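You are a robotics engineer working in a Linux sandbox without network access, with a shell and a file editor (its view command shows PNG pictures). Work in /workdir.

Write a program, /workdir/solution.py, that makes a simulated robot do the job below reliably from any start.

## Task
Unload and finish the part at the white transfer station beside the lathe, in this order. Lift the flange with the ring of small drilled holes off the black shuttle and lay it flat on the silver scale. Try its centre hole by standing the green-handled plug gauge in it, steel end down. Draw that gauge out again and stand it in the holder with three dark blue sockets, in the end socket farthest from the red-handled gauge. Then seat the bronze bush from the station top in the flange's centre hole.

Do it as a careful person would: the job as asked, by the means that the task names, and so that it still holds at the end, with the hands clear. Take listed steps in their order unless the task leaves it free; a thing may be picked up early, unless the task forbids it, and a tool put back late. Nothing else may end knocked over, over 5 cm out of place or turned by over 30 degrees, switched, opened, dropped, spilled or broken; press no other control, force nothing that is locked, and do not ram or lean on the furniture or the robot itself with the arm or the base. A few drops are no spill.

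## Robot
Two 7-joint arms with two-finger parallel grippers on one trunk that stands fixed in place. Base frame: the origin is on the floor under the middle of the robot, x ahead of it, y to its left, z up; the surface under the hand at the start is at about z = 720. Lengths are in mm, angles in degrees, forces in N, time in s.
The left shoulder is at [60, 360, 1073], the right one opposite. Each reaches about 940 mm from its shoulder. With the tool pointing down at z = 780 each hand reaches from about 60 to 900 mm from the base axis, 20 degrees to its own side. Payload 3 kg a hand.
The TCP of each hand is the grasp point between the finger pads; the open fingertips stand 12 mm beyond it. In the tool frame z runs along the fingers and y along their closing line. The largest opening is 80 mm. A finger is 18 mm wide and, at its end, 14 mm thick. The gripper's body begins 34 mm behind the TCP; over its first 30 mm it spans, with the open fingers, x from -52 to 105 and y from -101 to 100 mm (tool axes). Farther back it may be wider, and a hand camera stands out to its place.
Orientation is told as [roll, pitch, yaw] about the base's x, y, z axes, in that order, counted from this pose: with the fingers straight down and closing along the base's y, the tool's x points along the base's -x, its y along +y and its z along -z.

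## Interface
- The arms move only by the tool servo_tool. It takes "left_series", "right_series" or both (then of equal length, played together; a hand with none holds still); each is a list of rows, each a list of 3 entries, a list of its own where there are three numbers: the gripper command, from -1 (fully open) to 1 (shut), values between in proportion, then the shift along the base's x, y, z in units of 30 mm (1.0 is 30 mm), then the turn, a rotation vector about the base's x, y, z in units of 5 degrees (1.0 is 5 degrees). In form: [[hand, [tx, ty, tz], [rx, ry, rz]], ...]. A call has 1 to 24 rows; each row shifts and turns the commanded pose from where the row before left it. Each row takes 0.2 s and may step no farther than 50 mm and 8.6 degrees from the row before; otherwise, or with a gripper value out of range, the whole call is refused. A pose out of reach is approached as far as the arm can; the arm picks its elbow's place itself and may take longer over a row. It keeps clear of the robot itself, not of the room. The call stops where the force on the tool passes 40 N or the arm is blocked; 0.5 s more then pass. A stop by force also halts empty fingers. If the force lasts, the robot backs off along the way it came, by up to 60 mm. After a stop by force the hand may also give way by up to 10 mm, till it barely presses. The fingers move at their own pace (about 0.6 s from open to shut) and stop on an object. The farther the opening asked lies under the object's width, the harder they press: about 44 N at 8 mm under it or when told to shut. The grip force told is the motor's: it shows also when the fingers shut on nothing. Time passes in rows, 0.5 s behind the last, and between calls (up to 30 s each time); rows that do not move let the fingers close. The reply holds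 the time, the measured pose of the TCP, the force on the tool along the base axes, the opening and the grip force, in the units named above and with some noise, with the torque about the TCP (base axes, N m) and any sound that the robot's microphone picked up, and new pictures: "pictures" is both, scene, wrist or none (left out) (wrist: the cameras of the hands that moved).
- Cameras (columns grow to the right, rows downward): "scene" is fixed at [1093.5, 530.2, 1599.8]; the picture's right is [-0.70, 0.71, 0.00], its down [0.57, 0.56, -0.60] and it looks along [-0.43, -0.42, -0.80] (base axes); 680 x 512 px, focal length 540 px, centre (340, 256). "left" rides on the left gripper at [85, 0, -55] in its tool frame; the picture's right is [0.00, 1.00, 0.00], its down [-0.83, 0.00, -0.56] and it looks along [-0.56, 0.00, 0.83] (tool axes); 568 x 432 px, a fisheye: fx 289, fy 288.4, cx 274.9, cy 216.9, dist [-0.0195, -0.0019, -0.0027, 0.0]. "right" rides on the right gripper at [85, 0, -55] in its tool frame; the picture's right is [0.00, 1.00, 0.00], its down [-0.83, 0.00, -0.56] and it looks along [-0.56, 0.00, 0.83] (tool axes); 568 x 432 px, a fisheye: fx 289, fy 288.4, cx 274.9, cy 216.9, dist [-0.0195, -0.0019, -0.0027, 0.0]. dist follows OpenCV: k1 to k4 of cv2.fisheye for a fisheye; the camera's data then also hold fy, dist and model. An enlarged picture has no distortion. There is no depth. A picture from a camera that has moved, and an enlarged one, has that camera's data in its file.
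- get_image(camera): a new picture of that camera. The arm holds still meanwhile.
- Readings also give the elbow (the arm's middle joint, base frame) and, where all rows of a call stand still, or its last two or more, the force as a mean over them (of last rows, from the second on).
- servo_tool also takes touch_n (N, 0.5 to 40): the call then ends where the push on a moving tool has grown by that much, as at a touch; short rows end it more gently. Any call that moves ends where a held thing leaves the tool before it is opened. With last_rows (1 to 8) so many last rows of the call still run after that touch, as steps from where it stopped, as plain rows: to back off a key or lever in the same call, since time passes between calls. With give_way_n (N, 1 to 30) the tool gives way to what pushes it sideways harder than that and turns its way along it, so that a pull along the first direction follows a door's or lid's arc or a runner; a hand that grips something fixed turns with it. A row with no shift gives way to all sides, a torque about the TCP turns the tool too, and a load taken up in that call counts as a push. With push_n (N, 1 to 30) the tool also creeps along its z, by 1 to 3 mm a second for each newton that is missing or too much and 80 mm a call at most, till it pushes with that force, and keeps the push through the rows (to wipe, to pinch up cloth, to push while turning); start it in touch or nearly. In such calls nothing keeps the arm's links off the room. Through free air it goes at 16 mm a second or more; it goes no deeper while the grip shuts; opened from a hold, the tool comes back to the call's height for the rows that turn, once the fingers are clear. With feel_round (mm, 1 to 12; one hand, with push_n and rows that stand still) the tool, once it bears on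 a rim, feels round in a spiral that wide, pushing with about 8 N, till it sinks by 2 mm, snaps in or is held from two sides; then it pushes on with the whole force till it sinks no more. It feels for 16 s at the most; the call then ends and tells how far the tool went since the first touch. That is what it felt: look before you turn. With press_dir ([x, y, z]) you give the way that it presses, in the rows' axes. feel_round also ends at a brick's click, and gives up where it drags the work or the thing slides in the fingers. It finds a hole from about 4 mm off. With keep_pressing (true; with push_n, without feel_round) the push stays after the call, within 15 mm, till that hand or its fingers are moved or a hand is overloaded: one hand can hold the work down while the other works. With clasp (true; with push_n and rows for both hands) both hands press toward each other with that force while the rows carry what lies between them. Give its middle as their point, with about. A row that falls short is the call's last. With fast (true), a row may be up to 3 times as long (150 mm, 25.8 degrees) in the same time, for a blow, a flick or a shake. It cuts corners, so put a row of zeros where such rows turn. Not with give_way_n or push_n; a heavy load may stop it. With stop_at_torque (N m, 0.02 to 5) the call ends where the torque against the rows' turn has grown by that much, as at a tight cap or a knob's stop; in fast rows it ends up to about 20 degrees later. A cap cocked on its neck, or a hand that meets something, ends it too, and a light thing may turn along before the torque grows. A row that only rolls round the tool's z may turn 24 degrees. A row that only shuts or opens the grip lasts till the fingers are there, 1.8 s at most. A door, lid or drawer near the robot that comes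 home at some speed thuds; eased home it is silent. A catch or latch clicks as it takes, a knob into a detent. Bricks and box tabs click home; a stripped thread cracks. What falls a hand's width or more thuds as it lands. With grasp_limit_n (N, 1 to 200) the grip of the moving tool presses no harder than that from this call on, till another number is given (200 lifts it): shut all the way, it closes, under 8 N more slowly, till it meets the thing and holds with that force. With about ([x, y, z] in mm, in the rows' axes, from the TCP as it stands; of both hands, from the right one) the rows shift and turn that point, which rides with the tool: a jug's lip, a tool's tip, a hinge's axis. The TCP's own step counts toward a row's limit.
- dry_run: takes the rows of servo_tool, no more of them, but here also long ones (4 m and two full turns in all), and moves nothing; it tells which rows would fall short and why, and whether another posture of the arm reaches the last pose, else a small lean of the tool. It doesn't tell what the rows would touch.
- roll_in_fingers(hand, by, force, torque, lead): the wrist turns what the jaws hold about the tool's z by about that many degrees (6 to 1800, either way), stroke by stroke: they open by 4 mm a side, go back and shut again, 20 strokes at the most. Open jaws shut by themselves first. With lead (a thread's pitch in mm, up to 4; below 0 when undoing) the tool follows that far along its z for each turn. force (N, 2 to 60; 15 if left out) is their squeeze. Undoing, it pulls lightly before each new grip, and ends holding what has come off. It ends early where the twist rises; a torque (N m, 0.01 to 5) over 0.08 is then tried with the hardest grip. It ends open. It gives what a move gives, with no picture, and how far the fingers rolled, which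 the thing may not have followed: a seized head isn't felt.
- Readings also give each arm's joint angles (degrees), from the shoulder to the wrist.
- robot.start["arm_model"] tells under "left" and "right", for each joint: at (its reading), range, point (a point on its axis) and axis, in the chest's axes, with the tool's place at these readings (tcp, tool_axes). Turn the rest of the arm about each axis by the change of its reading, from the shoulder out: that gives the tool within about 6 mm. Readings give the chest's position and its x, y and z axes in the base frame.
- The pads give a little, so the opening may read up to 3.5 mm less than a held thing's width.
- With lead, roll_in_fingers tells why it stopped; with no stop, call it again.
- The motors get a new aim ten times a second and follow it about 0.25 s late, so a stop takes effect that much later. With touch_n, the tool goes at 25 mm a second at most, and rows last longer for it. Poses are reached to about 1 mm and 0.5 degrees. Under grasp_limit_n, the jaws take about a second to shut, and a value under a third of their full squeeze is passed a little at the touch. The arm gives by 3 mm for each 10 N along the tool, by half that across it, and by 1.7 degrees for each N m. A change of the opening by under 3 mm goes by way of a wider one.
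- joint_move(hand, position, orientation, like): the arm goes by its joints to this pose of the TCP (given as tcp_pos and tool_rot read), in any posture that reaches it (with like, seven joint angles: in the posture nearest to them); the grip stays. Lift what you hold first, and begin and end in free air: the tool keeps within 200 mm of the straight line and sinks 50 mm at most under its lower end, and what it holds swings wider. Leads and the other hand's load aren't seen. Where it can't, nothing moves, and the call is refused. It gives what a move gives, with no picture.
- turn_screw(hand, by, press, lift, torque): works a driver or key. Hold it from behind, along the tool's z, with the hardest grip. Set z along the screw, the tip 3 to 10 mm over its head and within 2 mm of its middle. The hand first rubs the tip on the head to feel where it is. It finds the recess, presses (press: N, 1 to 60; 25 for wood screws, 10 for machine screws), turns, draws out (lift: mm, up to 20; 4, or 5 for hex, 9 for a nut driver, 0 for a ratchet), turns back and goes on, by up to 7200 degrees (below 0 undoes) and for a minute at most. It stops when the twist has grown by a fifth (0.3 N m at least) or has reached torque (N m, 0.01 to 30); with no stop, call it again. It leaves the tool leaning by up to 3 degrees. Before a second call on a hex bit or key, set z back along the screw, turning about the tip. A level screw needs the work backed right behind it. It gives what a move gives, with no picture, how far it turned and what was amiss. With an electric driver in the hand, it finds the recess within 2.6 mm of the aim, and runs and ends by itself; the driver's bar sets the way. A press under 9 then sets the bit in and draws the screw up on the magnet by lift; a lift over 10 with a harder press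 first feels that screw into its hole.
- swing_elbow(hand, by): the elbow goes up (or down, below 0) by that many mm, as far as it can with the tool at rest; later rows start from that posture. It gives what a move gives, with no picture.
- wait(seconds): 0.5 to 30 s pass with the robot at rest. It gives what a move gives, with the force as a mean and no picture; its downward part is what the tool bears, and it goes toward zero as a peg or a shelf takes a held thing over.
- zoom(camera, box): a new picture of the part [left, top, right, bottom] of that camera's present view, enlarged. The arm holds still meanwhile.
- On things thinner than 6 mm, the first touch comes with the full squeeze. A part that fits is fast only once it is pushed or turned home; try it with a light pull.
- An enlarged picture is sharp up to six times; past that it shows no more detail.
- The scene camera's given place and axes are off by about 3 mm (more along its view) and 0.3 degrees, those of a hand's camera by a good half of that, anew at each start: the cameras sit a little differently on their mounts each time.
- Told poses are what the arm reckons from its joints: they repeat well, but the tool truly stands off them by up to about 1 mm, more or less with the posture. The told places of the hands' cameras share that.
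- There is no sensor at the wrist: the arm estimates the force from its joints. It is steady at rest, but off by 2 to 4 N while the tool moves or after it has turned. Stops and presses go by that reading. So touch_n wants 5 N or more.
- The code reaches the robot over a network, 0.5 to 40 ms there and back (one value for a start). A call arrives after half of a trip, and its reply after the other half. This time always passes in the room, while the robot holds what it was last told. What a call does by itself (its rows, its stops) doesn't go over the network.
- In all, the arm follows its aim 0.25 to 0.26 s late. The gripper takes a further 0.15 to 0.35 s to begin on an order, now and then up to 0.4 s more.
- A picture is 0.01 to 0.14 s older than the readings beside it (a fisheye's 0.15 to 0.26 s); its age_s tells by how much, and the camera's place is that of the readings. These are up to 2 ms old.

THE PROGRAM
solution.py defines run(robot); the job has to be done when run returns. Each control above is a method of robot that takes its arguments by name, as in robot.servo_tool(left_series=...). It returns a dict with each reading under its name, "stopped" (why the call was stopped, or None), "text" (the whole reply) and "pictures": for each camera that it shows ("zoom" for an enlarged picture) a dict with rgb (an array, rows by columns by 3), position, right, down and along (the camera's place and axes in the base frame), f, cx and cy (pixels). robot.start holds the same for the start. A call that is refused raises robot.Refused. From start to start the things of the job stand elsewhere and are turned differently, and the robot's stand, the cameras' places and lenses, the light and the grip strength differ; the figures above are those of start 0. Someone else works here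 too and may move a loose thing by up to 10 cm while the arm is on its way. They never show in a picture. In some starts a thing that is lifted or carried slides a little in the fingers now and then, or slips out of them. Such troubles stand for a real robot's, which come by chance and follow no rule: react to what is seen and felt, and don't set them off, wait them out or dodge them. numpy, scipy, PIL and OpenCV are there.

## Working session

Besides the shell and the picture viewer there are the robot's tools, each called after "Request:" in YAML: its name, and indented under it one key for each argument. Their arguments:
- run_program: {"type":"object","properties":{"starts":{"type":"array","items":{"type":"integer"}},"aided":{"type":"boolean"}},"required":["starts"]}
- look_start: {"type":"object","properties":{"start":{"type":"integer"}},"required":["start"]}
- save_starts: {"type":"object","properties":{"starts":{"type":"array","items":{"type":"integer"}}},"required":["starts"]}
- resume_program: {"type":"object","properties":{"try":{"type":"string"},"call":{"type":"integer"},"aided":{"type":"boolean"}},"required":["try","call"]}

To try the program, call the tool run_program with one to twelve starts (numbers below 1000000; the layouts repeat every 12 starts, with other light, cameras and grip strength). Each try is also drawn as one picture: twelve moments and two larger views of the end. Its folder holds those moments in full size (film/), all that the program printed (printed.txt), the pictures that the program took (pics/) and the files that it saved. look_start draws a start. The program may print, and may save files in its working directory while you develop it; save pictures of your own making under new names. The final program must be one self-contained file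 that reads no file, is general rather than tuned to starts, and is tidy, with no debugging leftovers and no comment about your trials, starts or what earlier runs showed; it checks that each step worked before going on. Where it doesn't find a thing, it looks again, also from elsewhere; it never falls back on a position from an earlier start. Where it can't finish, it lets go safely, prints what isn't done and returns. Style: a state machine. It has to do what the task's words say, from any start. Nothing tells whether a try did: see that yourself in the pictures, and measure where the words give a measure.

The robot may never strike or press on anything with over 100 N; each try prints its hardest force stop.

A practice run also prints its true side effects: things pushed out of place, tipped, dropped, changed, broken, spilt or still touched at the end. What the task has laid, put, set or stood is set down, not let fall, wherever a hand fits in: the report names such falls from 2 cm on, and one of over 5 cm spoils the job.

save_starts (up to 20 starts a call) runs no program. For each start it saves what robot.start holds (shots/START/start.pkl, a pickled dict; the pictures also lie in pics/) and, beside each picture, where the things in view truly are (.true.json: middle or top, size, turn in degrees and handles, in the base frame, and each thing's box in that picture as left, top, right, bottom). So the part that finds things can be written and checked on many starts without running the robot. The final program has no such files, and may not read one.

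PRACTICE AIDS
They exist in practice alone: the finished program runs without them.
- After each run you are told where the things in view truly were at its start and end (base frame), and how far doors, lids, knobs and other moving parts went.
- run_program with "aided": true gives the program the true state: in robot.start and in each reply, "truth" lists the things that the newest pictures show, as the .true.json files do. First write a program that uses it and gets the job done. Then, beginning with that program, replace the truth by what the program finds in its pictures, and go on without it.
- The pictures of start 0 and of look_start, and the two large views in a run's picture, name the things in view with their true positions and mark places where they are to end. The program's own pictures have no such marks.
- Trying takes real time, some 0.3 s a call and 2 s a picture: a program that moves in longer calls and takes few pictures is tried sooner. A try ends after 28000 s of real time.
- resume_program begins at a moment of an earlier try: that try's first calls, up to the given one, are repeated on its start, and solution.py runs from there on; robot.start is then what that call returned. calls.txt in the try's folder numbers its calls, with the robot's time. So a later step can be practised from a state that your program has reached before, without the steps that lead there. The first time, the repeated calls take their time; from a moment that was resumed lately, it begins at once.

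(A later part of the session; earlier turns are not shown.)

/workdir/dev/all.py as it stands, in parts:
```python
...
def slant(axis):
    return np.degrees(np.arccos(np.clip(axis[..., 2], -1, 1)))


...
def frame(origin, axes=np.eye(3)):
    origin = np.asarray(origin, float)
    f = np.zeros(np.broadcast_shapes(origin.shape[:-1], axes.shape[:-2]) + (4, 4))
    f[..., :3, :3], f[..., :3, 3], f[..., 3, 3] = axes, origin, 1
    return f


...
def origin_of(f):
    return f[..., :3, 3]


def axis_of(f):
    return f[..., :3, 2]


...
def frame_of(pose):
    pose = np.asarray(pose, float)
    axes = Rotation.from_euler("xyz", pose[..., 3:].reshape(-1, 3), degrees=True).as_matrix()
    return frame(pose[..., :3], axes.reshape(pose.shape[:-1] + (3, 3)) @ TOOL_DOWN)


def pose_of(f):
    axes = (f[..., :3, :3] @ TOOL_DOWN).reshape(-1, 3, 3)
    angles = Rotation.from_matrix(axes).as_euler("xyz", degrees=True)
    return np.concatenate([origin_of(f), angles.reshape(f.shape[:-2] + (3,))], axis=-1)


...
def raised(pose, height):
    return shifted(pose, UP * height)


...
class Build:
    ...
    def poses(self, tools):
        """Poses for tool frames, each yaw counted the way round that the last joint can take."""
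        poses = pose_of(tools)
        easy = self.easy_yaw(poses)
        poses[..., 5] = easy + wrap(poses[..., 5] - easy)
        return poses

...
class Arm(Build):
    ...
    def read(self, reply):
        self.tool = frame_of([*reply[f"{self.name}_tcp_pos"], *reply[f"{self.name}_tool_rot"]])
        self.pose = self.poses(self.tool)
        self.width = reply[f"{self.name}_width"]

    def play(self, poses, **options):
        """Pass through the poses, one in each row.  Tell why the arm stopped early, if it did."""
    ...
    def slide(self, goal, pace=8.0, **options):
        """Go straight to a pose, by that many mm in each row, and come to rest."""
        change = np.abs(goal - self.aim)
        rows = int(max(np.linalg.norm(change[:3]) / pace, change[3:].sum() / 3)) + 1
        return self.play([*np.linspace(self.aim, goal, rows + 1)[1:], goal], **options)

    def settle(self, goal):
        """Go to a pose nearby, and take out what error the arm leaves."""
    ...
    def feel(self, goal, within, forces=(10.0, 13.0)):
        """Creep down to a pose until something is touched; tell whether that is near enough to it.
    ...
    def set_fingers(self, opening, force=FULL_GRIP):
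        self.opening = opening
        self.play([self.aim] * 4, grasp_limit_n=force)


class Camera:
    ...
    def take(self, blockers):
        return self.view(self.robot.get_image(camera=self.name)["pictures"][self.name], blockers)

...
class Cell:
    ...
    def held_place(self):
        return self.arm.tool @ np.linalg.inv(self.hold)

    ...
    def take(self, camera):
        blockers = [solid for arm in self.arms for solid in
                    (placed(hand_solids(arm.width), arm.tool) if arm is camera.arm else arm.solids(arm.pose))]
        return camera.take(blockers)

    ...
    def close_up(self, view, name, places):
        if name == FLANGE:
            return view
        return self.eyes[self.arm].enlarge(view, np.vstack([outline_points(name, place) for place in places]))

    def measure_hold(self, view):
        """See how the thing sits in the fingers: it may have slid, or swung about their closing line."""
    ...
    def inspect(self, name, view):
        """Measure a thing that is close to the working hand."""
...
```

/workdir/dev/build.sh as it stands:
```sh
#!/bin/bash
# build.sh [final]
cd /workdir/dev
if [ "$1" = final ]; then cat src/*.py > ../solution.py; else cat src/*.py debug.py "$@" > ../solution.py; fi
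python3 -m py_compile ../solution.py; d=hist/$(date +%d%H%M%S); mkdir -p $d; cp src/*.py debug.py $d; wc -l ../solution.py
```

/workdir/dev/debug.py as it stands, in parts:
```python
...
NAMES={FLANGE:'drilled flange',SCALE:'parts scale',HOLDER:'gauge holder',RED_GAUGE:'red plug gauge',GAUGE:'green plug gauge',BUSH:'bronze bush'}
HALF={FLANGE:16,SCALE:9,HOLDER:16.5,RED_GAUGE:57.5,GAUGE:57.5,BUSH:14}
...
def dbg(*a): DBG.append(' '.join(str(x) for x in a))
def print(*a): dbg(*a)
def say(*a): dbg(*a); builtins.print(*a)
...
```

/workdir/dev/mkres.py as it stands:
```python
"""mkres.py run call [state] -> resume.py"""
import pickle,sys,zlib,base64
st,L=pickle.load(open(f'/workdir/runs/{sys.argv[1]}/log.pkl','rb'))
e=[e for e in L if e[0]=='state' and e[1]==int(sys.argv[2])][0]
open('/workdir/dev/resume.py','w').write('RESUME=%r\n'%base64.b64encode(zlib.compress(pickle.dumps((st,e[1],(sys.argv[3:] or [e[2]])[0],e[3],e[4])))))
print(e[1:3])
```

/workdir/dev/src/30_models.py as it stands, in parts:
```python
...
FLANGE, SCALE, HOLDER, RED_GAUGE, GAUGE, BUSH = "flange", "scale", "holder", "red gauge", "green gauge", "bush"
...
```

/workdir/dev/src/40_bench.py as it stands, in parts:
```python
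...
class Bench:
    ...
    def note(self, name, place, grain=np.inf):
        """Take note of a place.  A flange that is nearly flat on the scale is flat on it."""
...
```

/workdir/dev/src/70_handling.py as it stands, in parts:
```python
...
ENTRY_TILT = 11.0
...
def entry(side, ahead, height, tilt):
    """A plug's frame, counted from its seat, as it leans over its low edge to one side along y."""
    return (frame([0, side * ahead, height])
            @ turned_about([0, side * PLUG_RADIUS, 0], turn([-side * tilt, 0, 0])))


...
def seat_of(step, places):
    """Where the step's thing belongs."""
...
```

```bash
cd /workdir/dev && cat > x5.py <<'E'
def EXPERIMENT(j):
    spy=j.robot; arm=j.arm; h=arm.name
    def pose(ahead, height, tilt=ENTRY_TILT):
        return arm.poses(j.rest @ entry(j.way.side, ahead, j.depth + height, tilt) @ j.hold)
    def T(tag):
        l=spy.last
        v=j.take(j.eyes[arm]); j.close_up(v,BUSH,[j.held_place(),j.held_place()@frame([0,0,-8])])
        t=spy.T['bronze bush']; f=spy.T['drilled flange']
        say(tag,spy.n,t['centre'],t['tilt'],f['centre'],f['tilt'],'lag',arm.pose-arm.aim,'w',arm.width,l[h+'_contact_force'])
    arm.settle(pose(-4.5,3)); T('a'); last=(-4.5,3,11)
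    for p in [(-4.5,-3,11),(-1,-3,11),(2,-3,11),(2.5,-3,7),(3,-3,3.5),(3.5,-3,0),(2.7,-3,0),(2.7,-6,0)]:
        arm.play([pose(*q) for q in np.linspace(last,p,5)]); last=p; T(str(p))
E
python3 mkres.py 020_start55 159 && bash build.sh resume.py x5.py
```

```text
(159, 'enter')
2113 ../solution.py
```

Request:
resume_program:
  try: "020_start55"
  call: 159
  aided: true

```text
start 55: the program ran to its end; ended at 276 s after 28 calls; force stops 0; side effects: bush is still touched; picture: runs/022_start55/film.png
truly, at the start (base frame, mm): drilled flange middle [771.0, 346.0, 798.0], turned -45.0 degrees; parts scale middle [928.0, 151.0, 729.0], turned 129.0 degrees; green plug gauge middle [324.0, 58.0, 777.0], turned -6.0 degrees; drilled flange bore top [774.0, 343.0, 783.0], turned 11.0 degrees; left gauge socket top [468.0, -29.0, 728.0], turned -45.0 degrees; bronze bush middle [395.0, 19.0, 734.0], turned -76.0 degrees; red plug gauge middle [551.0, -112.0, 785.0], turned -45.0 degrees; gauge holder middle [509.0, -70.0, 736.0], turned -45.0 degrees; shuttle middle [770.0, 347.0, 757.0], slid to 0.0 (shut 0.0, open 340.0); socket middle [296.0, 115.0, 734.0], turned -45.0 degrees
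truly, at the end (base frame, mm): drilled flange middle [876.0, 163.0, 754.0], turned 93.0 degrees; parts scale middle [928.0, 151.0, 729.0], turned 129.0 degrees; green plug gauge middle [467.0, -28.0, 785.0], turned -95.0 degrees; drilled flange bore top [876.0, 163.0, 738.0], turned 148.0 degrees; left gauge socket top [468.0, -29.0, 728.0], turned -45.0 degrees; bronze bush middle [876.0, 164.0, 773.0], turned -117.0 degrees; parts scale tare button middle [961.0, 248.0, 739.0], slid to -0.0 (shut 0.0, open 2.0); shuttle middle [770.0, 347.0, 757.0], slid to 0.0 (shut 0.0, open 340.0); red plug gauge middle [551.0, -112.0, 785.0], turned -45.0 degrees; gauge holder middle [509.0, -70.0, 736.0], turned -45.0 degrees
truly, parts that move: shuttle slides from 0 (shut) to 340 (open) mm: 0 at the start, 0 to 0 on the way, 0 at the end; parts scale tare button slides from 0 (shut) to 2 (open) mm: -0 at the start, -0 to -0 on the way, -0 at the end; station air cock turns from 0 (shut) to 90 (open) degrees: 90 at the start, 90 to 90 on the way, 90 at the end; shuttle valve turns from -40 (shut) to 40 (open) degrees: -40 at the start, -40 to -40 on the way, -40 at the end
a 163 [875.0, 159.0, 783.0] 11 [875.0, 161.0, 754.0] 0 lag [-0.2 -0.4 -0.1 -0.2  0.2  0. ] w 35.2 [-1.2, 0.6, -1.1]
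(-4.5, -3, 11) 166 [876.0, 159.0, 778.0] 11 [875.0, 161.0, 754.0] 0 lag [ 0.  -0.3  0.1 -0.2  0.3  0. ] w 35.2 [-0.5, 0.3, 0.8]
(-1, -3, 11) 169 [876.0, 163.0, 777.0] 11 [875.0, 161.0, 754.0] 0 lag [ 0.3  0.1 -0.5 -0.2  0.2  0. ] w 35.2 [-1.6, -0.7, -1.1]
(2, -3, 11) 172 [877.0, 165.0, 778.0] 11 [876.0, 163.0, 754.0] 0 lag [ 0.4 -0.9  0.1 -0.1  0.2  0. ] w 35.2 [-1.8, -2.2, 0.3]
(2.5, -3, 7) 175 [876.0, 165.0, 778.0] 7 [876.0, 163.0, 754.0] 0 lag [0.2 0.1 1.1 0.1 0.3 0.3] w 35.4 [0.0, -0.9, 0.4]
(3, -3, 3.5) 178 [876.0, 164.0, 777.0] 5 [876.0, 163.0, 754.0] 0 lag [-0.2  0.   1.1  0.3  0.   0.3] w 35.2 [-2.0, 0.6, 2.1]
(3.5, -3, 0) 181 [876.0, 164.0, 775.0] 1 [876.0, 163.0, 754.0] 0 lag [-0.6 -0.4 -0.4  0.2  0.1  0.3] w 35.2 [-0.7, 0.1, -0.1]
(2.7, -3, 0) 184 [876.0, 164.0, 775.0] 1 [876.0, 163.0, 754.0] 0 lag [-0.5  0.4 -0.3  0.3  0.1  0.3] w 35.2 [-1.9, 0.0, -1.2]
(2.7, -6, 0) 187 [876.0, 164.0, 773.0] 1 [876.0, 163.0, 754.0] 0 lag [0.2 0.2 0.7 0.2 0.2 0.3] w 35.2 [-0.3, -0.3, 1.9]
cpu 1 {} []
```

```bash
cd /workdir/dev && cat > x6.py <<'E'
def seg(pts):
    out=[]
    for a,b in zip(pts,pts[1:]):
        out+=list(np.linspace(a[:4],b[:4],b[4]+1)[1:])
    return out
# (ahead,height,tilt,aside,rows)
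VAR={
 'A':[(-4.5,3,11,0,0),(-4.5,-3,11,0,4),(-4.5,-3,11,0,1),(2,-3,11,0,5),(2,-3,11,0,1),(3.5,-3,0,0,11),(2.7,-3,0,0,1)],
 'B':[(-4.5,3,11,0,0),(-4.5,-2.5,11,0,4),(-4.5,-2.5,11,0,1),(3,-3,11,0,8),(3,-3,11,0,2),(6,-4,0,0,14),(5.2,-4,0,0,1)],
 'C':[(-5,3,17,0,0),(-5,-3.5,17,0,4),(-5,-3.5,17,0,1),(2.5,-4.5,17,0,8),(2.5,-4.5,17,0,2),(4,-6,11,0,7),(5.5,-6,0,0,10),(4.7,-6,0,0,1)],
 'E':[(-4.5,3,11,0,0),(-4.5,-2.5,11,0,4),(-4.5,-2.5,11,0,1),(1,-3,11,0,5),(1.5,-3,11,2,3),(2.5,-3.5,11,-2,5),(3,-4,11,0,3),(5,-5,0,0,12),(4.2,-5,0,0,1)],
}
NTR=10; ERR=1.8
def EXPERIMENT(j):
    spy=j.robot; arm=j.arm; h=arm.name; rng=np.random.default_rng(1); res={k:'' for k in VAR}
    R0=j.rest[:3,:3].copy(); c0=origin_of(j.rest).copy()
    def look():
        v=j.take(j.eyes[arm]); j.measure_hold(v); j.inspect(FLANGE,v)
        j.rest=frame(origin_of(seat_of(j.step,j.bench.places)),R0)
    for n in range(NTR):
        e=rng.uniform(-1,1,3)*[ERR,ERR,0.7]
        for k,pts in VAR.items():
            side=-1 if (origin_of(j.rest)-c0)@R0[:,1]>0 else 1
            def pose(ahead,height,tilt,aside):
                return arm.poses(j.rest@frame(e*[1,side,1]+[aside,0,0])@entry(side,ahead,j.depth+height,tilt)@j.hold)
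            arm.settle(pose(*pts[0][:4]))
            s=arm.play([pose(*q) for q in seg(pts)])
            lag=arm.pose[2]-arm.aim[2]; F=spy.last[h+'_contact_force'][2]
            ok=lag<1.6 and F<5 and not s
            if ok:
                arm.slide(pose(pts[-1][0],-9,0,0),pace=2); l2=arm.pose[2]-arm.aim[2]; F2=spy.last[h+'_contact_force'][2]
                ok=l2<1.8 and F2<5
            res[k]+='+' if ok else '-'
            dbg(k,n,side,e,'lag %.1f F %.1f'%(lag,F),ok,spy.n)
            if ok:
                d=frame((origin_of(j.held_place())-origin_of(j.rest))*[1,1,0]); j.rest=d@j.rest; j.bench.note(FLANGE,d@j.bench.places[FLANGE])
            arm.slide(raised(arm.aim,arm.poses(j.rest@j.hold)[2]+j.depth+6-arm.aim[2]),pace=3)
            look()
            t=spy.T[NAMES[j.held]]
            if abs(t['centre'][2]-HALF[j.held]-origin_of(j.held_place())[2])>2.5 or origin_of(j.hold)[2]<25:
                say('slid',n,k); p=arm.poses(j.rest@frame([27,0,j.depth])@j.hold); arm.settle(raised(p,6)); arm.feel(raised(p,-12),20); arm.set_fingers(44)
                q=arm.aim.copy(); q[2]=origin_of(j.rest)[2]+j.depth+28; arm.settle(q); arm.set_fingers(0.0); j.hold=np.linalg.inv(j.rest@frame([27,0,j.depth]))@arm.tool; arm.slide(raised(q,6)); look()
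    for k in res: say(k,res[k])
E
bash build.sh resume.py x6.py
```

```text
2144 ../solution.py
```

Request:
resume_program:
  try: "020_start55"
  call: 159
  aided: true

```text
start 55: the program ran to its end; ended at 847 s after 339 calls; force stops 0; side effects: bush is still touched; picture: runs/023_start55/film.png
truly, at the start (base frame, mm): drilled flange middle [771.0, 346.0, 798.0], turned -45.0 degrees; parts scale middle [928.0, 151.0, 729.0], turned 129.0 degrees; green plug gauge middle [324.0, 58.0, 777.0], turned -6.0 degrees; drilled flange bore top [774.0, 343.0, 783.0], turned 11.0 degrees; left gauge socket top [468.0, -29.0, 728.0], turned -45.0 degrees; bronze bush middle [395.0, 19.0, 734.0], turned -76.0 degrees; red plug gauge middle [551.0, -112.0, 785.0], turned -45.0 degrees; gauge holder middle [509.0, -70.0, 736.0], turned -45.0 degrees; shuttle middle [770.0, 347.0, 757.0], slid to 0.0 (shut 0.0, open 340.0); socket middle [296.0, 115.0, 734.0], turned -45.0 degrees
truly, at the end (base frame, mm): drilled flange middle [875.0, 162.0, 754.0], turned 94.0 degrees; parts scale middle [928.0, 151.0, 729.0], turned 129.0 degrees; green plug gauge middle [467.0, -28.0, 785.0], turned -95.0 degrees; drilled flange bore top [875.0, 162.0, 738.0], turned 149.0 degrees; left gauge socket top [468.0, -29.0, 728.0], turned -45.0 degrees; bronze bush middle [875.0, 161.0, 785.0], turned -123.0 degrees; parts scale tare button middle [961.0, 248.0, 739.0], slid to -0.0 (shut 0.0, open 2.0); shuttle middle [770.0, 347.0, 757.0], slid to 0.0 (shut 0.0, open 340.0); red plug gauge middle [551.0, -112.0, 785.0], turned -45.0 degrees; gauge holder middle [509.0, -70.0, 736.0], turned -45.0 degrees
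truly, parts that move: shuttle slides from 0 (shut) to 340 (open) mm: 0 at the start, 0 to 0 on the way, 0 at the end; parts scale tare button slides from 0 (shut) to 2 (open) mm: -0 at the start, -0 to -0 on the way, -0 at the end
A -++--+-+++
B -++-+++-+-
C +++-++++++
E +-+-++++++
cpu 35 {} []
```

```bash
cd /workdir/dev && grep "^[A-Z] " ../runs/023_start55/dbg.txt | sed 's/  */ /g' | paste - - - - | cut -c1-200
```

```text
A 0 1 [ 0. 1.6 -0.5] lag 0.2 F 0.7 False 162	B 0 -1 [ 0. 1.6 -0.5] lag 1.6 F 3.4 False 170	C 0 1 [ 0. 1.6 -0.5] lag -0.2 F -1.0 True 180	E 0 -1 [ 0. 1.6 -0.5] lag 0.2 F -0.2 True 188
A 1 1 [ 1.6 -0.7 -0.1] lag 0.8 F -0.6 True 195	B 1 -1 [ 1.6 -0.7 -0.1] lag 0.1 F -0.9 True 205	C 1 1 [ 1.6 -0.7 -0.1] lag 0.4 F -1.0 True 215	E 1 -1 [ 1.6 -0.7 -0.1] lag 0.3 F 0.0 False 223
A 2 1 [ 1.2 -0.3 0.1] lag 0.0 F -0.4 True 232	B 2 1 [ 1.2 -0.3 0.1] lag -0.3 F 0.7 True 242	C 2 -1 [ 1.2 -0.3 0.1] lag 0.7 F -0.4 True 251	E 2 1 [ 1.2 -0.3 0.1] lag 0.1 F -0.4 True 259
A 3 -1 [-1.7 0.9 0.1] lag 2.4 F 3.5 False 265	B 3 1 [-1.7 0.9 0.1] lag 2.6 F 5.7 False 274	C 3 -1 [-1.7 0.9 0.1] lag 0.4 F -1.7 False 284	E 3 1 [-1.7 0.9 0.1] lag 1.5 F 3.0 False 293
A 4 -1 [-0.6 1. -0.3] lag 1.0 F 4.3 False 301	B 4 1 [-0.6 1. -0.3] lag -1.2 F 0.1 True 309	C 4 -1 [-0.6 1. -0.3] lag -0.3 F 0.9 True 319	E 4 1 [-0.6 1. -0.3] lag 0.1 F 0.5 True 328
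A 5 -1 [-0.2 -1.3 -0.1] lag 0.0 F -0.1 True 337	B 5 -1 [-0.2 -1.3 -0.1] lag -0.4 F 1.3 True 347	C 5 1 [-0.2 -1.3 -0.1] lag 0.0 F 0.6 True 356	E 5 -1 [-0.2 -1.3 -0.1] lag -0.5 F 1.0 True 364
A 6 1 [-1.1 -0.9 0.4] lag 0.1 F -0.3 False 371	B 6 1 [-1.1 -0.9 0.4] lag -0.1 F 0.4 True 381	C 6 -1 [-1.1 -0.9 0.4] lag -0.5 F -0.4 True 389	E 6 -1 [-1.1 -0.9 0.4] lag 0.4 F 0.5 True 397
A 7 1 [-0.8 -0.1 0.7] lag -0.7 F 0.1 True 404	B 7 -1 [-0.8 -0.1 0.7] lag 2.1 F 4.0 False 413	C 7 1 [-0.8 -0.1 0.7] lag 0.4 F -0.8 True 422	E 7 -1 [-0.8 -0.1 0.7] lag -0.7 F -0.4 True 431
A 8 1 [1.7 0.8 0.1] lag -0.3 F 0.3 True 438	B 8 1 [1.7 0.8 0.1] lag -0.7 F -1.1 True 447	C 8 -1 [1.7 0.8 0.1] lag -0.1 F 0.7 True 455	E 8 1 [1.7 0.8 0.1] lag -0.3 F 0.2 True 463
A 9 -1 [-0.8 -1.2 0.7] lag -0.6 F -0.6 True 470	B 9 -1 [-0.8 -1.2 0.7] lag 2.0 F 4.6 False 478	C 9 1 [-0.8 -1.2 0.7] lag 0.5 F -0.2 True 486	E 9 -1 [-0.8 -1.2 0.7] lag 0.4 F -1.4 True 494
A -++--+-+++	B -++-+++-+-	C +++-++++++	E +-+-++++++
```

```bash
cd /workdir/dev && python3 - <<'E'
import pickle,numpy as np
st,L=pickle.load(open('/workdir/runs/023_start55/log.pkl','rb'))
C={e[1]:e for e in L if e[0]=='call'}
for n in (162,223,284,371,180,195,215):
    for k in (n-1,n):
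        r=C[k][4]; print(k,r['left_tcp_pos'],r['left_tool_rot'],r['left_contact_force'],r['left_moment'],r['left_width'])
E
grep "inspect\|hold" ../runs/023_start55/dbg.txt | sed 's/  */ /g' | cut -c1-150 | sed -n '1,12p'
```

```text
161 [873.3, 156.5, 788.7] [0.1, 19.3, 169.3] [-2.6, -2.4, 0.7] [-0.08, -0.15, 0.12] 35.2
162 [873.5, 156.8, 785.6] [0.0, 19.5, 169.3] [-4.4, -0.1, 6.9] [-0.08, -0.12, 0.06] 35.2
222 [871.4, 165.8, 787.7] [-2.7, 19.2, 169.0] [-1.2, -0.3, 0.0] [-0.08, -0.1, 0.12] 35.4
223 [871.1, 166.0, 786.9] [-2.7, 19.4, 169.0] [1.3, 0.0, 3.7] [-0.03, -0.14, 0.04] 35.4
283 [872.9, 164.4, 785.9] [0.1, 15.9, 169.4] [-0.9, 1.9, -1.7] [-0.14, 0.05, -0.09] 35.4
284 [873.3, 163.8, 784.5] [0.1, 16.0, 169.4] [-1.6, 1.8, 1.7] [-0.12, -0.07, 0.0] 35.4
370 [870.6, 161.3, 788.5] [0.0, 27.0, 169.1] [-1.5, -2.0, -0.3] [-0.03, -0.31, 0.11] 35.4
371 [870.7, 161.0, 786.0] [-0.1, 27.2, 169.1] [-4.6, -1.1, 7.0] [-0.11, -0.19, 0.11] 35.4
179 [872.8, 156.0, 785.6] [-2.7, 21.7, 168.5] [-1.5, -1.5, -1.0] [-0.2, -0.05, 0.01] 35.2
180 [873.1, 156.3, 783.1] [-2.8, 21.8, 168.6] [-1.9, -0.8, -0.7] [0.11, -0.21, 0.13] 35.2
194 [873.0, 160.0, 790.0] [-3.0, 21.8, 168.6] [0.6, -1.9, -0.6] [-0.06, -0.04, 0.1] 35.4
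195 [872.9, 160.5, 784.3] [-3.1, 21.8, 168.6] [0.3, 0.0, 1.2] [-0.15, -0.1, 0.14] 35.4
214 [871.8, 160.0, 786.8] [-2.9, 19.6, 168.7] [-0.9, -1.1, -1.0] [-0.2, -0.1, -0.06] 35.4
215 [871.5, 160.7, 784.0] [-2.9, 19.5, 168.8] [-0.5, -1.9, -1.3] [-0.13, -0.08, 0.01] 35.4
 hold #166 [ 0.1 -1.7 28. 0.2 19.1 -0.3] bush [873.6 156.1 783.5] tilt 0.3 err [-1.4 -0.9 -0.5] true tilt 1 [0.98, 0.95]
 inspect #166 flange [873.2 155.4 754. ] tilt 0.0 err [-0.8 -1.6 0. ] true tilt 0 [0.79, 0.78, 0.78, 0.78, 0.78, 0.78]
 hold #174 [ 0.1 -1.5 28.3 -2.9 21.5 -1.4] bush [874.6 161.3 783.3] tilt 3.5 err [-1.4 -0.7 -0.7] true tilt 4 [0.64, 0.96]
 inspect #174 flange [874.8 161.2 754. ] tilt 0.0 err [-1.2 -0.8 0. ] true tilt 0 [0.67, 0.77, 0.77, 0.67, 0.77, 0.73]
 hold #184 [-0.3 -1.5 28.3 -2.9 21.5 -1.4] bush [872.8 155.1 784. ] tilt 0.3 err [-2.2 -0.9 -1. ] true tilt 1 [0.95, 0.94]
 inspect #184 flange [873.3 154.6 754. ] tilt 0.0 err [-1.7 -1.4 0. ] true tilt 0 [0.77, 0.76, 0.76, 0.76, 0.76, 0.73]
 hold #192 [ 0. -1.5 28.3 -2.9 21.5 -1.4] bush [874.3 160.7 784.7] tilt 0.4 err [-1.7 -1.3 -0.3] true tilt 1 [0.93, 0.94]
 inspect #192 flange [875. 160.6 754. ] tilt 0.0 err [-1. -1.4 0. ] true tilt 0 [0.72, 0.72, 0.71, 0.72, 0.72, 0.73]
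 hold #199 [-0.4 -1.3 28.5 -2.8 19. -1.3] bush [873.5 159.1 784. ] tilt 2.8 err [-2.5 -0.9 -1. ] true tilt 2 [0.68, 0.95]
 inspect #199 flange [874.1 158.6 754. ] tilt 0.0 err [-0.9 -1.4 0. ] true tilt 0 [0.72, 0.72, 0.72, 0.72, 0.72, 0.71]
 hold #209 [-0.3 -1.5 28.5 -2.8 19. -1.3] bush [873.5 163.1 783.8] tilt 0.1 err [-2.5 -0.9 -1.2] true tilt 0 [0.96, 0.95]
 inspect #209 flange [874.3 162.9 754. ] tilt 0.0 err [-1.7 -1.1 0. ] true tilt 0 [0.77, 0.76, 0.76, 0.76, 0.77, 0.72]
```

```bash
cd /workdir/dev && python3 off.py 020_start59 | cut -c1-900; python3 off.py 022_start55; python3 off.py 022_start55 163 187 020_start55 154
```

```text
1s 2l 3r 6l 8l 10l 18l 21s 22l 25l 29l 30s 36l 41r 43r 49r 52s 53r 56r 59r 60s 66r 69r 71r 72rz 78r 80rz 83s 84r 86rz 88r 90rz 94r 96rz 105r 106rz 108r 109rz 115r 117rz 119s 120r 122rz 124r 126rz 127rz 130r 132rz 133rz 140r 141rz 142rz 147l 150l 151lz 157l 159lz 160lz 163s 164l 166lz 167lz 170l 172lz 179l 185r 187r 188rz 196s 198r 200r 201rz 208r 210rz 211rz 213s 214r 216rz 218r 220rz 226r 228r 230r 231rz 237r 239rz 241s 242r 244rz 246r 248rz 255r 257r 259r 260rz 266r 268rz 270s 271r 273rz 275r 277rz 284r 287r 290r 291rz 298s 300r 301s 303r 305r 306rz 313r 315rz 317s 318r 320rz 322r 324rz 330r 332r 334r 335rz 342r 344rz 345rz 347s 348r 350rz 352r 354rz 360s 362r 363s 365r 368r 369rz 376r 378rz 380s 381r 383rz 385r 387rz 392r 394r 396r 397rz 404r 406rz 408s 409r 411rz 413r 415rz 421r 423r 425r 426rz 435s 440l 445r 446rz 453r 455rz 457s 458r 460rz 461rz 464r 466rz 467rz 474r 475s 477r 479r
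162l 163lz 165l 166lz 168l 169lz 171l 172lz 174l 175lz 177l 178lz 180l 181lz 183l 184lz 186l 187lz
```

View /workdir/dev/a.png

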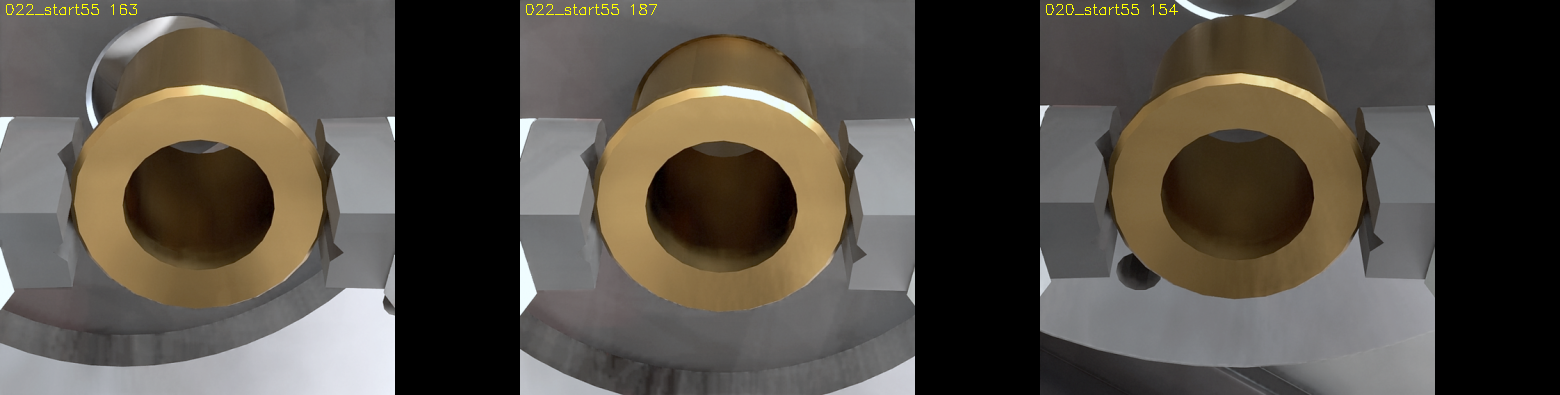

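```bash
cd /workdir/dev && python3 off.py 020_start59 260 306 335
```

```text
(no output)
```

View /workdir/dev/a.png

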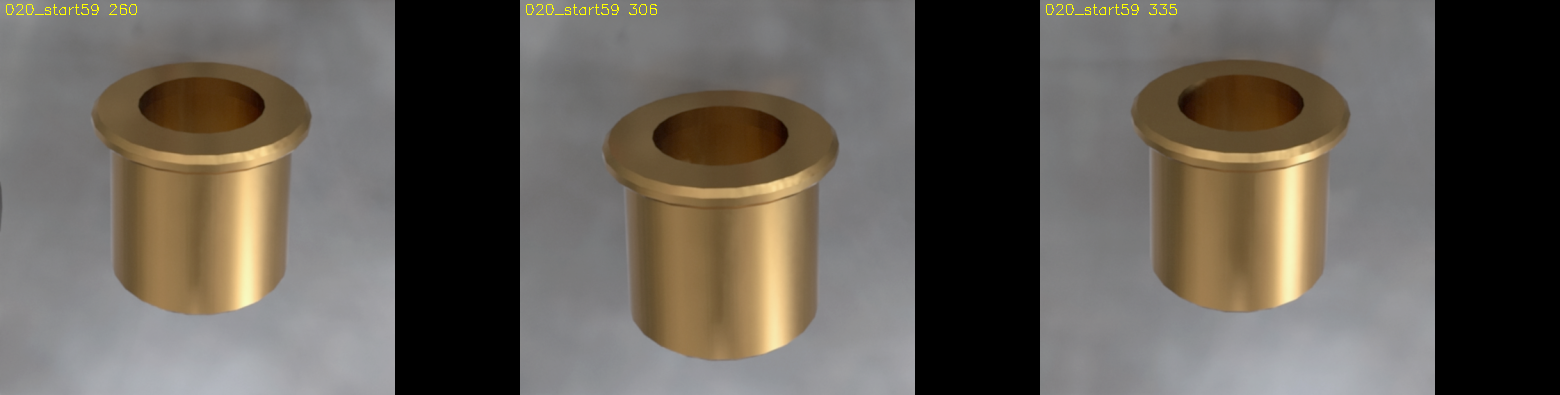

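```bash
cd /workdir/dev && cat > x7.py <<'E'
def seg(pts):
    out=[]
    for a,b in zip(pts,pts[1:]):
        out+=list(np.linspace(a[:4],b[:4],b[4]+1)[1:])
    return out
P=[(-5,3,17,0,0),(-5,-3.5,17,0,4),(-5,-3.5,17,0,1),(2.5,-4.5,17,0,8),(2.5,-4.5,17,0,2),(4,-6,11,0,7),(5.5,-6,0,0,10),(4.7,-6,0,0,1),(4.7,-11,0,0,4)]
def EXPERIMENT(j):
    spy=j.robot; arm=j.arm; h=arm.name
    def pose(ahead,height,tilt,aside):
        return arm.poses(j.rest@frame([aside,0,0])@entry(j.way.side,ahead,j.depth+height,tilt)@j.hold)
    arm.settle(pose(*P[0][:4])); arm.play([pose(*q) for q in seg(P)]); z0=pose(0,0,0,0)[2]
    say('in',arm.pose[2]-z0)
    for sg in (1,-1):
      for off in (0.4,0.8,1.2,1.6,2,2.5,3,4):
        arm.slide(raised(arm.aim,z0+2-arm.aim[2]),pace=2); arm.settle(pose(4.7,2,0,sg*off)); tr=[]
        for d in np.arange(0,10,1.0):
            arm.play([pose(4.7,-d,0,sg*off)]*2); F=spy.last[h+'_contact_force']
            if arm.pose[2]-arm.aim[2]>2: break
        loc=origin_of(np.linalg.inv(j.rest)@j.held_place())
        say(sg*off,'cmd',d,'depth %.1f'%(z0-arm.pose[2]),'x %.1f'%loc[0],F)
E
bash build.sh resume.py x7.py
```

```text
2121 ../solution.py
```

Request:
resume_program:
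  try: "020_start55"
  call: 159

```text
start 55: the program ran to its end; ended at 422 s after 153 calls; force stops 0; side effects: bush is still touched; picture: runs/024_start55/film.png
truly, at the start (base frame, mm): drilled flange middle [771.0, 346.0, 798.0], turned -45.0 degrees; parts scale middle [928.0, 151.0, 729.0], turned 129.0 degrees; green plug gauge middle [324.0, 58.0, 777.0], turned -6.0 degrees; drilled flange bore top [774.0, 343.0, 783.0], turned 11.0 degrees; left gauge socket top [468.0, -29.0, 728.0], turned -45.0 degrees; bronze bush middle [395.0, 19.0, 734.0], turned -76.0 degrees; red plug gauge middle [551.0, -112.0, 785.0], turned -45.0 degrees; gauge holder middle [509.0, -70.0, 736.0], turned -45.0 degrees; shuttle middle [770.0, 347.0, 757.0], slid to 0.0 (shut 0.0, open 340.0); socket middle [296.0, 115.0, 734.0], turned -45.0 degrees
truly, at the end (base frame, mm): drilled flange middle [872.0, 163.0, 754.0], turned 93.0 degrees; parts scale middle [928.0, 151.0, 729.0], turned 129.0 degrees; green plug gauge middle [467.0, -28.0, 785.0], turned -95.0 degrees; drilled flange bore top [872.0, 163.0, 738.0], turned 148.0 degrees; left gauge socket top [468.0, -29.0, 728.0], turned -45.0 degrees; bronze bush middle [880.0, 162.0, 780.0], turned -119.0 degrees; parts scale tare button middle [961.0, 248.0, 739.0], slid to -0.0 (shut 0.0, open 2.0); shuttle middle [770.0, 347.0, 757.0], slid to 0.0 (shut 0.0, open 340.0); red plug gauge middle [551.0, -112.0, 785.0], turned -45.0 degrees; gauge holder middle [509.0, -70.0, 736.0], turned -45.0 degrees
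truly, parts that move: shuttle slides from 0 (shut) to 340 (open) mm: 0 at the start, 0 to 0 on the way, 0 at the end; parts scale tare button slides from 0 (shut) to 2 (open) mm: -0 at the start, -0 to -0 on the way, -0 at the end
in -5.400000000000091
0.4 cmd 7.0 depth 4.7 x -0.2 [-0.9, 1.3, 3.2]
0.8 cmd 7.0 depth 4.8 x 0.4 [-1.2, 0.5, 3.5]
1.2 cmd 7.0 depth 4.6 x 0.7 [-1.7, 1.3, 4.0]
1.6 cmd 7.0 depth 4.6 x 0.8 [-2.7, 0.2, 4.1]
2 cmd 7.0 depth 4.8 x 1.7 [-1.1, 0.6, 4.5]
2.5 cmd 7.0 depth 4.7 x 2.2 [-1.7, -0.2, 3.4]
3 cmd 7.0 depth 4.9 x 3.5 [1.0, 0.3, 3.6]
4 cmd 8.0 depth 5.0 x 4.3 [-0.5, 0.7, 4.0]
-0.4 cmd 4.0 depth 1.5 x -0.4 [-2.2, -0.3, 4.3]
-0.8 cmd 4.0 depth 1.3 x -0.7 [-2.1, 0.6, 4.4]
-1.2 cmd 4.0 depth 1.5 x -1.1 [-3.2, 0.1, 5.3]
-1.6 cmd 4.0 depth 1.4 x -1.8 [-2.7, -0.2, 4.3]
-2 cmd 4.0 depth 1.2 x -2.2 [-1.5, 0.3, 4.1]
-2.5 cmd 4.0 depth 1.3 x -2.4 [-2.0, 0.4, 4.5]
-3 cmd 3.0 depth 0.9 x -3.1 [-1.8, 0.5, 4.0]
-4 cmd 4.0 depth 1.0 x -3.7 [-1.7, -0.7, 5.4]
cpu 1 {} []
```

```bash
cd /workdir/dev && python3 - <<'E'
s=open('x6.py').read()
a=s.index('VAR={'); b=s.index('NTR=')
s=s[:a]+'''VAR={
 'C':[(-5,3,17,0,0),(-5,-3.5,17,0,4),(-5,-3.5,17,0,1),(2.5,-4.5,17,0,8),(2.5,-4.5,17,0,2),(4,-6,11,0,7),(5.5,-6,0,0,10),(4.7,-6,0,0,1)],
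 'F':[(-7,3,20,0,0),(-7,-3.2,20,0,4),(-7,-3.2,20,0,1),(1,-3.2,20,0,7),(4,-5.5,20,0,8),(6.5,-5.5,10,0,10),(8,-5.5,0,0,6),(7.3,-5.5,0,0,1)],
 'G':[(-7,3,20,0,0),(-7,-3.2,20,0,4),(-7,-3.2,20,0,1),(0,-3.2,20,0,6),(1,-3.5,20,2.5,3),(1.5,-4,20,-2.5,4),(2,-4.5,20,1.5,4),(2.5,-5,20,-1.5,3),(3,-5.5,20,0.7,3),(3,-5.5,20,0,2),(5,-5.5,10,0,10),(6.5,-5.5,0,0,6),(5.8,-5.5,0,0,1)],
 'H':[(-7,3,20,0,0),(-7,-3.2,20,0,4),(-7,-3.2,20,0,1),(1,-3.2,20,0,7),(4,-5,20,0,8),(6,-6,12,0,10),(7,-9,8,0,8),(8.5,-9,0,0,6),(7.8,-9,0,0,1)],
}
'''+s[b:]
s=s.replace("NTR=10; ERR=1.8","NTR=14; ERR=1.8").replace("*[ERR,ERR,0.7]","*[ERR,ERR,0.7]; e[0]=(-1)**n*rng.uniform(0.8,2.2)")
s=s.replace("pose(pts[-1][0],-9,0,0)","pose(pts[-1][0],-11,0,0)")
s=s.replace("or origin_of(j.hold)[2]<25:","or origin_of(j.hold)[2]<26.5 or abs(pose_of(j.hold)[3])>2 or abs(pose_of(j.hold)[4]-19)>6:")
s=s.replace("q=arm.aim.copy();","q=arm.poses(j.rest@frame([27,0,j.depth])@frame_of([0,0,28,0,19,0]));").replace("say('slid',n,k)","dbg('slid',n,k)")
s=s.replace("            look()\n            t=","            look(); dbg('after',k,pose_of(j.hold),slant(axis_of(j.held_place())))\n            t=")
open('x6.py','w').write(s)
E
bash build.sh resume.py x6.py
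```

```text
2144 ../solution.py
```

Request:
resume_program:
  try: "020_start55"
  call: 159
  aided: true

```text
start 55: the program ran to its end; ended at 1504 s after 724 calls; force stops 0; side effects: bush is still touched; picture: runs/025_start55/film.png
truly, at the start (base frame, mm): drilled flange middle [771.0, 346.0, 798.0], turned -45.0 degrees; parts scale middle [928.0, 151.0, 729.0], turned 129.0 degrees; green plug gauge middle [324.0, 58.0, 777.0], turned -6.0 degrees; drilled flange bore top [774.0, 343.0, 783.0], turned 11.0 degrees; left gauge socket top [468.0, -29.0, 728.0], turned -45.0 degrees; bronze bush middle [395.0, 19.0, 734.0], turned -76.0 degrees; red plug gauge middle [551.0, -112.0, 785.0], turned -45.0 degrees; gauge holder middle [509.0, -70.0, 736.0], turned -45.0 degrees; shuttle middle [770.0, 347.0, 757.0], slid to 0.0 (shut 0.0, open 340.0); socket middle [296.0, 115.0, 734.0], turned -45.0 degrees
truly, at the end (base frame, mm): drilled flange middle [849.0, 170.0, 754.0], turned 94.0 degrees; parts scale middle [928.0, 151.0, 729.0], turned 129.0 degrees; green plug gauge middle [467.0, -28.0, 785.0], turned -95.0 degrees; drilled flange bore top [849.0, 170.0, 738.0], turned 149.0 degrees; left gauge socket top [468.0, -29.0, 728.0], turned -45.0 degrees; bronze bush middle [822.0, 174.0, 784.0], turned -123.0 degrees; parts scale tare button middle [961.0, 248.0, 739.0], slid to -0.0 (shut 0.0, open 2.0); shuttle middle [770.0, 347.0, 757.0], slid to 0.0 (shut 0.0, open 340.0); red plug gauge middle [551.0, -112.0, 785.0], turned -45.0 degrees; gauge holder middle [509.0, -70.0, 736.0], turned -45.0 degrees
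truly, parts that move: shuttle slides from 0 (shut) to 340 (open) mm: 0 at the start, 0 to 0 on the way, 0 at the end; parts scale tare button slides from 0 (shut) to 2 (open) mm: -0 at the start, -0 to -0 on the way, -0 at the end
C +++++++++-+-++
F -++-+-+-+-+-+-
G -++-----+---+-
H --------------
cpu 71 {} []
```

```bash
cd /workdir/dev && cat > x6show.sh <<'E'
grep "^[A-Z] [0-9]\|^after" ../runs/$1/dbg.txt | sed 's/  */ /g; s/\[ /[/g' | paste - - | awk '{gsub(/[\[\]]/,""); if($1==first||first==""){first=$1; printf "\n%s %s %s: ",$4,$5,$6}; printf "%s%s l%s t%.0f | ",$1,($11=="True"?"+":"-"),$8,$NF}'
E
bash x6show.sh 025_start55
```

```text
2.1 1.6 -0.5: C+ l0.8 t0 | F- l2.7 t10 | G- l2.4 t3 | H- l4.2 t10 | 
-1.4 -0.3 0.5: C+ l0.3 t0 | F+ l0.1 t0 | G+ l0.5 t0 | H- l4.3 t7 | 
1.6 -1.7 0.4: C+ l0.6 t1 | F+ l-0.5 t0 | G+ l-1.2 t2 | H- l2.8 t4 | 
-1.4 1. -0.3: C+ l1.1 t0 | F- l3.7 t4 | G- l2.8 t4 | H- l4.4 t4 | 
1.2 -0.3 -0.4: C+ l0.1 t1 | F+ l-0.7 t0 | G- l-0.2 t2 | H- l2.6 t4 | 
-2.2 -0.8 -0.: C+ l0.0 t0 | F- l2.2 t5 | G- l2.6 t5 | H- l3.9 t3 | 
1.2 0.8 0.1: C+ l0.6 t0 | F+ l-0.8 t0 | G- l0.1 t2 | H- l1.4 t3 | 
-1. 1.7 0.: C+ l0.4 t0 | F- l0.4 t2 | G- l1.3 t5 | H- l3.1 t5 | 
2.1 1. 0.2: C+ l0.4 t0 | F+ l-0.3 t1 | G+ l-0.4 t1 | H- l2.1 t4 | 
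-0.9 0.1 -0.1: C- l-0.1 t0 | F- l0.9 t3 | G- l1.4 t6 | H- l3.1 t3 | 
1.2 1.3 0.1: C+ l0.1 t1 | F+ l-0.4 t1 | G- l-1.0 t0 | H- l3.6 t10 | 
-1.9 0. 0.: C- l3.8 t7 | F- l0.7 t3 | G- l2.3 t7 | H- l4.7 t5 | 
1.9 1.2 0.3: C+ l-0.6 t1 | F+ l-0.6 t0 | G+ l0.3 t0 | H- l2.9 t6 | 
-0.9 1.1 -0.4: C+ l-0.2 t0 | F- l2.9 t7 | G- l2.5 t9 | H- l3.3 t11 | 
```

```bash
cd /workdir && python3 - <<'E'
import json,glob
f=glob.glob('shots/1/pics/*scene*.true.json')[0]
d=json.load(open(f))
for t in (d if isinstance(d,list) else d.get('things',d)):
    if any(k in t['name'] for k in ('bush','bore','green','flange','socket')): print({k:v for k,v in t.items() if k!='box'})
E
grep -n "def track" -A22 dev/src/40_bench.py; grep -n "^SETTLED\|^LOOSE\|^PINCHED\|^STANDING" dev/src/*.py
```

```text
{'name': 'drilled flange', 'centre': [840.0, 149.0, 798.0], 'size': [180.0, 180.0, 32.0], 'yaw': -90.0, 'tilt': 15, 'foot_top_z': [760.0, 836.0]}
{'name': 'green plug gauge', 'centre': [324.0, 179.0, 777.0], 'size': [30.0, 30.0, 115.0], 'yaw': 142.0, 'tilt': 0, 'foot_top_z': [720.0, 835.0]}
{'name': 'drilled flange bore', 'top': [840.0, 145.0, 783.0], 'size': [30.0, 30.0], 'yaw': -34.0}
{'name': 'left gauge socket', 'top': [360.0, 95.0, 728.0], 'size': [33.0, 33.0], 'yaw': -90.0}
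{'name': 'bronze bush', 'centre': [437.0, -7.0, 734.0], 'size': [36.0, 36.0, 28.0], 'yaw': 111.0, 'tilt': 0, 'foot_top_z': [720.0, 748.0]}
{'name': 'socket', 'centre': [340.0, 318.0, 734.0], 'size': [19.0, 18.0, 28.0], 'yaw': -90.0, 'tilt': 0, 'foot_top_z': [720.0, 748.0]}
240:    def track(self, views, name, place, reach=8, freedom=None):
241-        """Fit a thing where it should be; a hexagonal handle is tried at several turns."""
242-        turns = (0, 20, -20) if name == GAUGE else (0,)
243-        fit = best_fit(self.measure(views, name, place @ spin(angle), reach, freedom) for angle in turns)
244-        return best_fit([fit, *(self.measure(views, name, guess, 2, freedom) for guess in (fit.frame, place))])
245-
246-    def examine(self, view, name, place):
247-        """Fit a thing in a close view; where that goes poorly, try it aside, tilted, nearer and farther."""
248-        fit = self.track([view], name, place, 5)
249-        if fit.score > CLOSE_SCORE or name not in CARRIED:
250-            return fit
251-        beside = best_fit(self.track([view], name, aside @ place, 5) for aside in frame(4 * heading(QUARTERS)))
252-        fit = unless_outdone(fit, beside, 0.05)
253-        sight = unit(middle_of(name, fit.frame) - view.eye)
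254-        loose = best_fit(self.track([view], name, frame(sight * shift) @ fit.frame, 5, LOOSE)
255-                         for shift in ((0,) if name == FLANGE else (0, -10, 10, -22, 22)))
256-        return unless_outdone(fit, loose, 0.2 if name == FLANGE else 0.1)
257-
258-    def has_moved(self, view, name, place):
259-        """Whether a view that shows a thing at this place contradicts its known place."""
260-        known = self.places[name]
261-        middles = np.array([middle_of(name, known), middle_of(name, place)])
262-        return (np.linalg.norm(np.diff(view.pixels(middles), axis=0)) > 4 + 3 / view.grain(middles[0])
dev/src/40_bench.py:4:STANDING, LYING, LOOSE = (8, 8, 0, 0, 0, 8), (0, 8, 8, 20, 0, 0), (8, 8, 8, 8, 8, 8)
dev/src/40_bench.py:5:SETTLED, PINCHED = (3, 3, 0, 0, 0, 8), (3, 2, 3, 1, 4, 8)
```

```bash
cd /workdir/dev && cat > x7.py <<'E'
def seg(pts):
    out=[]
    for a,b in zip(pts,pts[1:]):
        out+=list(np.linspace(a[:4],b[:4],b[4]+1)[1:])
    return out
P=[(-5,3,17,0,0),(-5,-3,17,0,4),(-5,-3,17,0,1),(2.5,-4,17,0,8),(2.5,-4,17,0,2),(4,-4,11,0,7),(5.5,-4,0,0,10),(5,-4,0,0,1),(5,-11,0,0,4)]
def EXPERIMENT(j):
    spy=j.robot; arm=j.arm; h=arm.name
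    def pose(ahead,height,tilt,aside):
        return arm.poses(j.rest@frame([aside+0.8,0,0])@entry(j.way.side,ahead,j.depth+height,tilt)@j.hold)
    arm.settle(pose(*P[0][:4])); arm.play([pose(*q) for q in seg(P)]); z0=pose(0,0,0,0)[2]
    say('in',arm.pose[2]-z0); last=(5,-11,0,0); a=5
    for tilt in (3,6,9,12,15,18,21):
        a+=0.4
        arm.play([pose(*q) for q in seg([last+(0,),(last[0],-2.5,last[2],0,3),(a,-2.5,tilt,0,3)])]); tr=[]
        for d in np.arange(3,12,1.0):
            arm.play([pose(a,-d,tilt,0)]*2); F=spy.last[h+'_contact_force']; last=(a,-d,tilt,0)
            tr.append('%.1f'%(d-arm.pose[2]+arm.aim[2]))
            if arm.pose[2]-arm.aim[2]>1.8: break
        say(tilt,' '.join(tr),F,spy.last[h+'_moment'])
        v=j.take(j.eyes[arm]); t=spy.T['bronze bush']; f=spy.T['drilled flange']; say('    ',t['centre'],t['tilt'],f['centre'],f['tilt'])
E
bash build.sh resume.py x7.py
```

```text
2122 ../solution.py
```

Request:
resume_program:
  try: "020_start55"
  call: 159
  aided: true

```text
start 55: the program ran to its end; ended at 313 s after 48 calls; force stops 0; side effects: bush is still touched; picture: runs/026_start55/film.png
truly, at the start (base frame, mm): drilled flange middle [771.0, 346.0, 798.0], turned -45.0 degrees; parts scale middle [928.0, 151.0, 729.0], turned 129.0 degrees; green plug gauge middle [324.0, 58.0, 777.0], turned -6.0 degrees; drilled flange bore top [774.0, 343.0, 783.0], turned 11.0 degrees; left gauge socket top [468.0, -29.0, 728.0], turned -45.0 degrees; bronze bush middle [395.0, 19.0, 734.0], turned -76.0 degrees; red plug gauge middle [551.0, -112.0, 785.0], turned -45.0 degrees; gauge holder middle [509.0, -70.0, 736.0], turned -45.0 degrees; shuttle middle [770.0, 347.0, 757.0], slid to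 0.0 (shut 0.0, open 340.0); socket middle [296.0, 115.0, 734.0], turned -45.0 degrees
truly, at the end (base frame, mm): drilled flange middle [877.0, 171.0, 754.0], turned 94.0 degrees; parts scale middle [928.0, 151.0, 729.0], turned 129.0 degrees; green plug gauge middle [467.0, -28.0, 785.0], turned -95.0 degrees; drilled flange bore top [877.0, 171.0, 738.0], turned 149.0 degrees; left gauge socket top [468.0, -29.0, 728.0], turned -45.0 degrees; bronze bush middle [877.0, 174.0, 776.0], turned -119.0 degrees; parts scale tare button middle [961.0, 248.0, 739.0], slid to -0.0 (shut 0.0, open 2.0); shuttle middle [770.0, 347.0, 757.0], slid to 0.0 (shut 0.0, open 340.0); red plug gauge middle [551.0, -112.0, 785.0], turned -45.0 degrees; gauge holder middle [509.0, -70.0, 736.0], turned -45.0 degrees
truly, parts that move: shuttle slides from 0 (shut) to 340 (open) mm: 0 at the start, 0 to 0 on the way, 0 at the end; parts scale tare button slides from 0 (shut) to 2 (open) mm: -0 at the start, -0 to -0 on the way, -0 at the end
in -9.100000000000136
3 3.2 3.3 3.3 3.5 [-1.9, -0.3, 4.8] [0.06, -0.13, -0.04]
     [876.0, 167.0, 776.0] 4 [875.0, 166.0, 754.0] 0
6 3.6 3.6 3.6 3.6 [-1.2, -0.5, 3.4] [-0.12, -0.05, -0.13]
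     [876.0, 168.0, 776.0] 7 [875.0, 167.0, 754.0] 0
9 3.3 3.3 3.3 3.3 [-2.1, -0.6, 3.1] [-0.11, -0.22, 0.01]
     [876.0, 169.0, 776.0] 8 [876.0, 167.0, 754.0] 0
12 2.2 3.3 3.5 3.6 [-1.5, -2.9, 2.5] [-0.35, -0.06, 0.03]
     [877.0, 170.0, 776.0] 10 [876.0, 168.0, 754.0] 0
15 2.3 3.7 4.4 4.5 4.6 [-3.0, -1.3, 5.3] [0.0, -0.18, 0.06]
     [877.0, 171.0, 776.0] 13 [876.0, 169.0, 754.0] 0
18 3.3 3.3 3.5 4.0 [-0.5, -2.1, 3.6] [-0.17, -0.16, 0.05]
     [877.0, 173.0, 777.0] 16 [876.0, 170.0, 754.0] 0
21 2.3 3.2 3.6 5.1 5.2 [-0.6, -3.1, 3.7] [0.03, -0.24, 0.03]
     [877.0, 174.0, 776.0] 19 [877.0, 171.0, 754.0] 0
cpu 1 {} []
```

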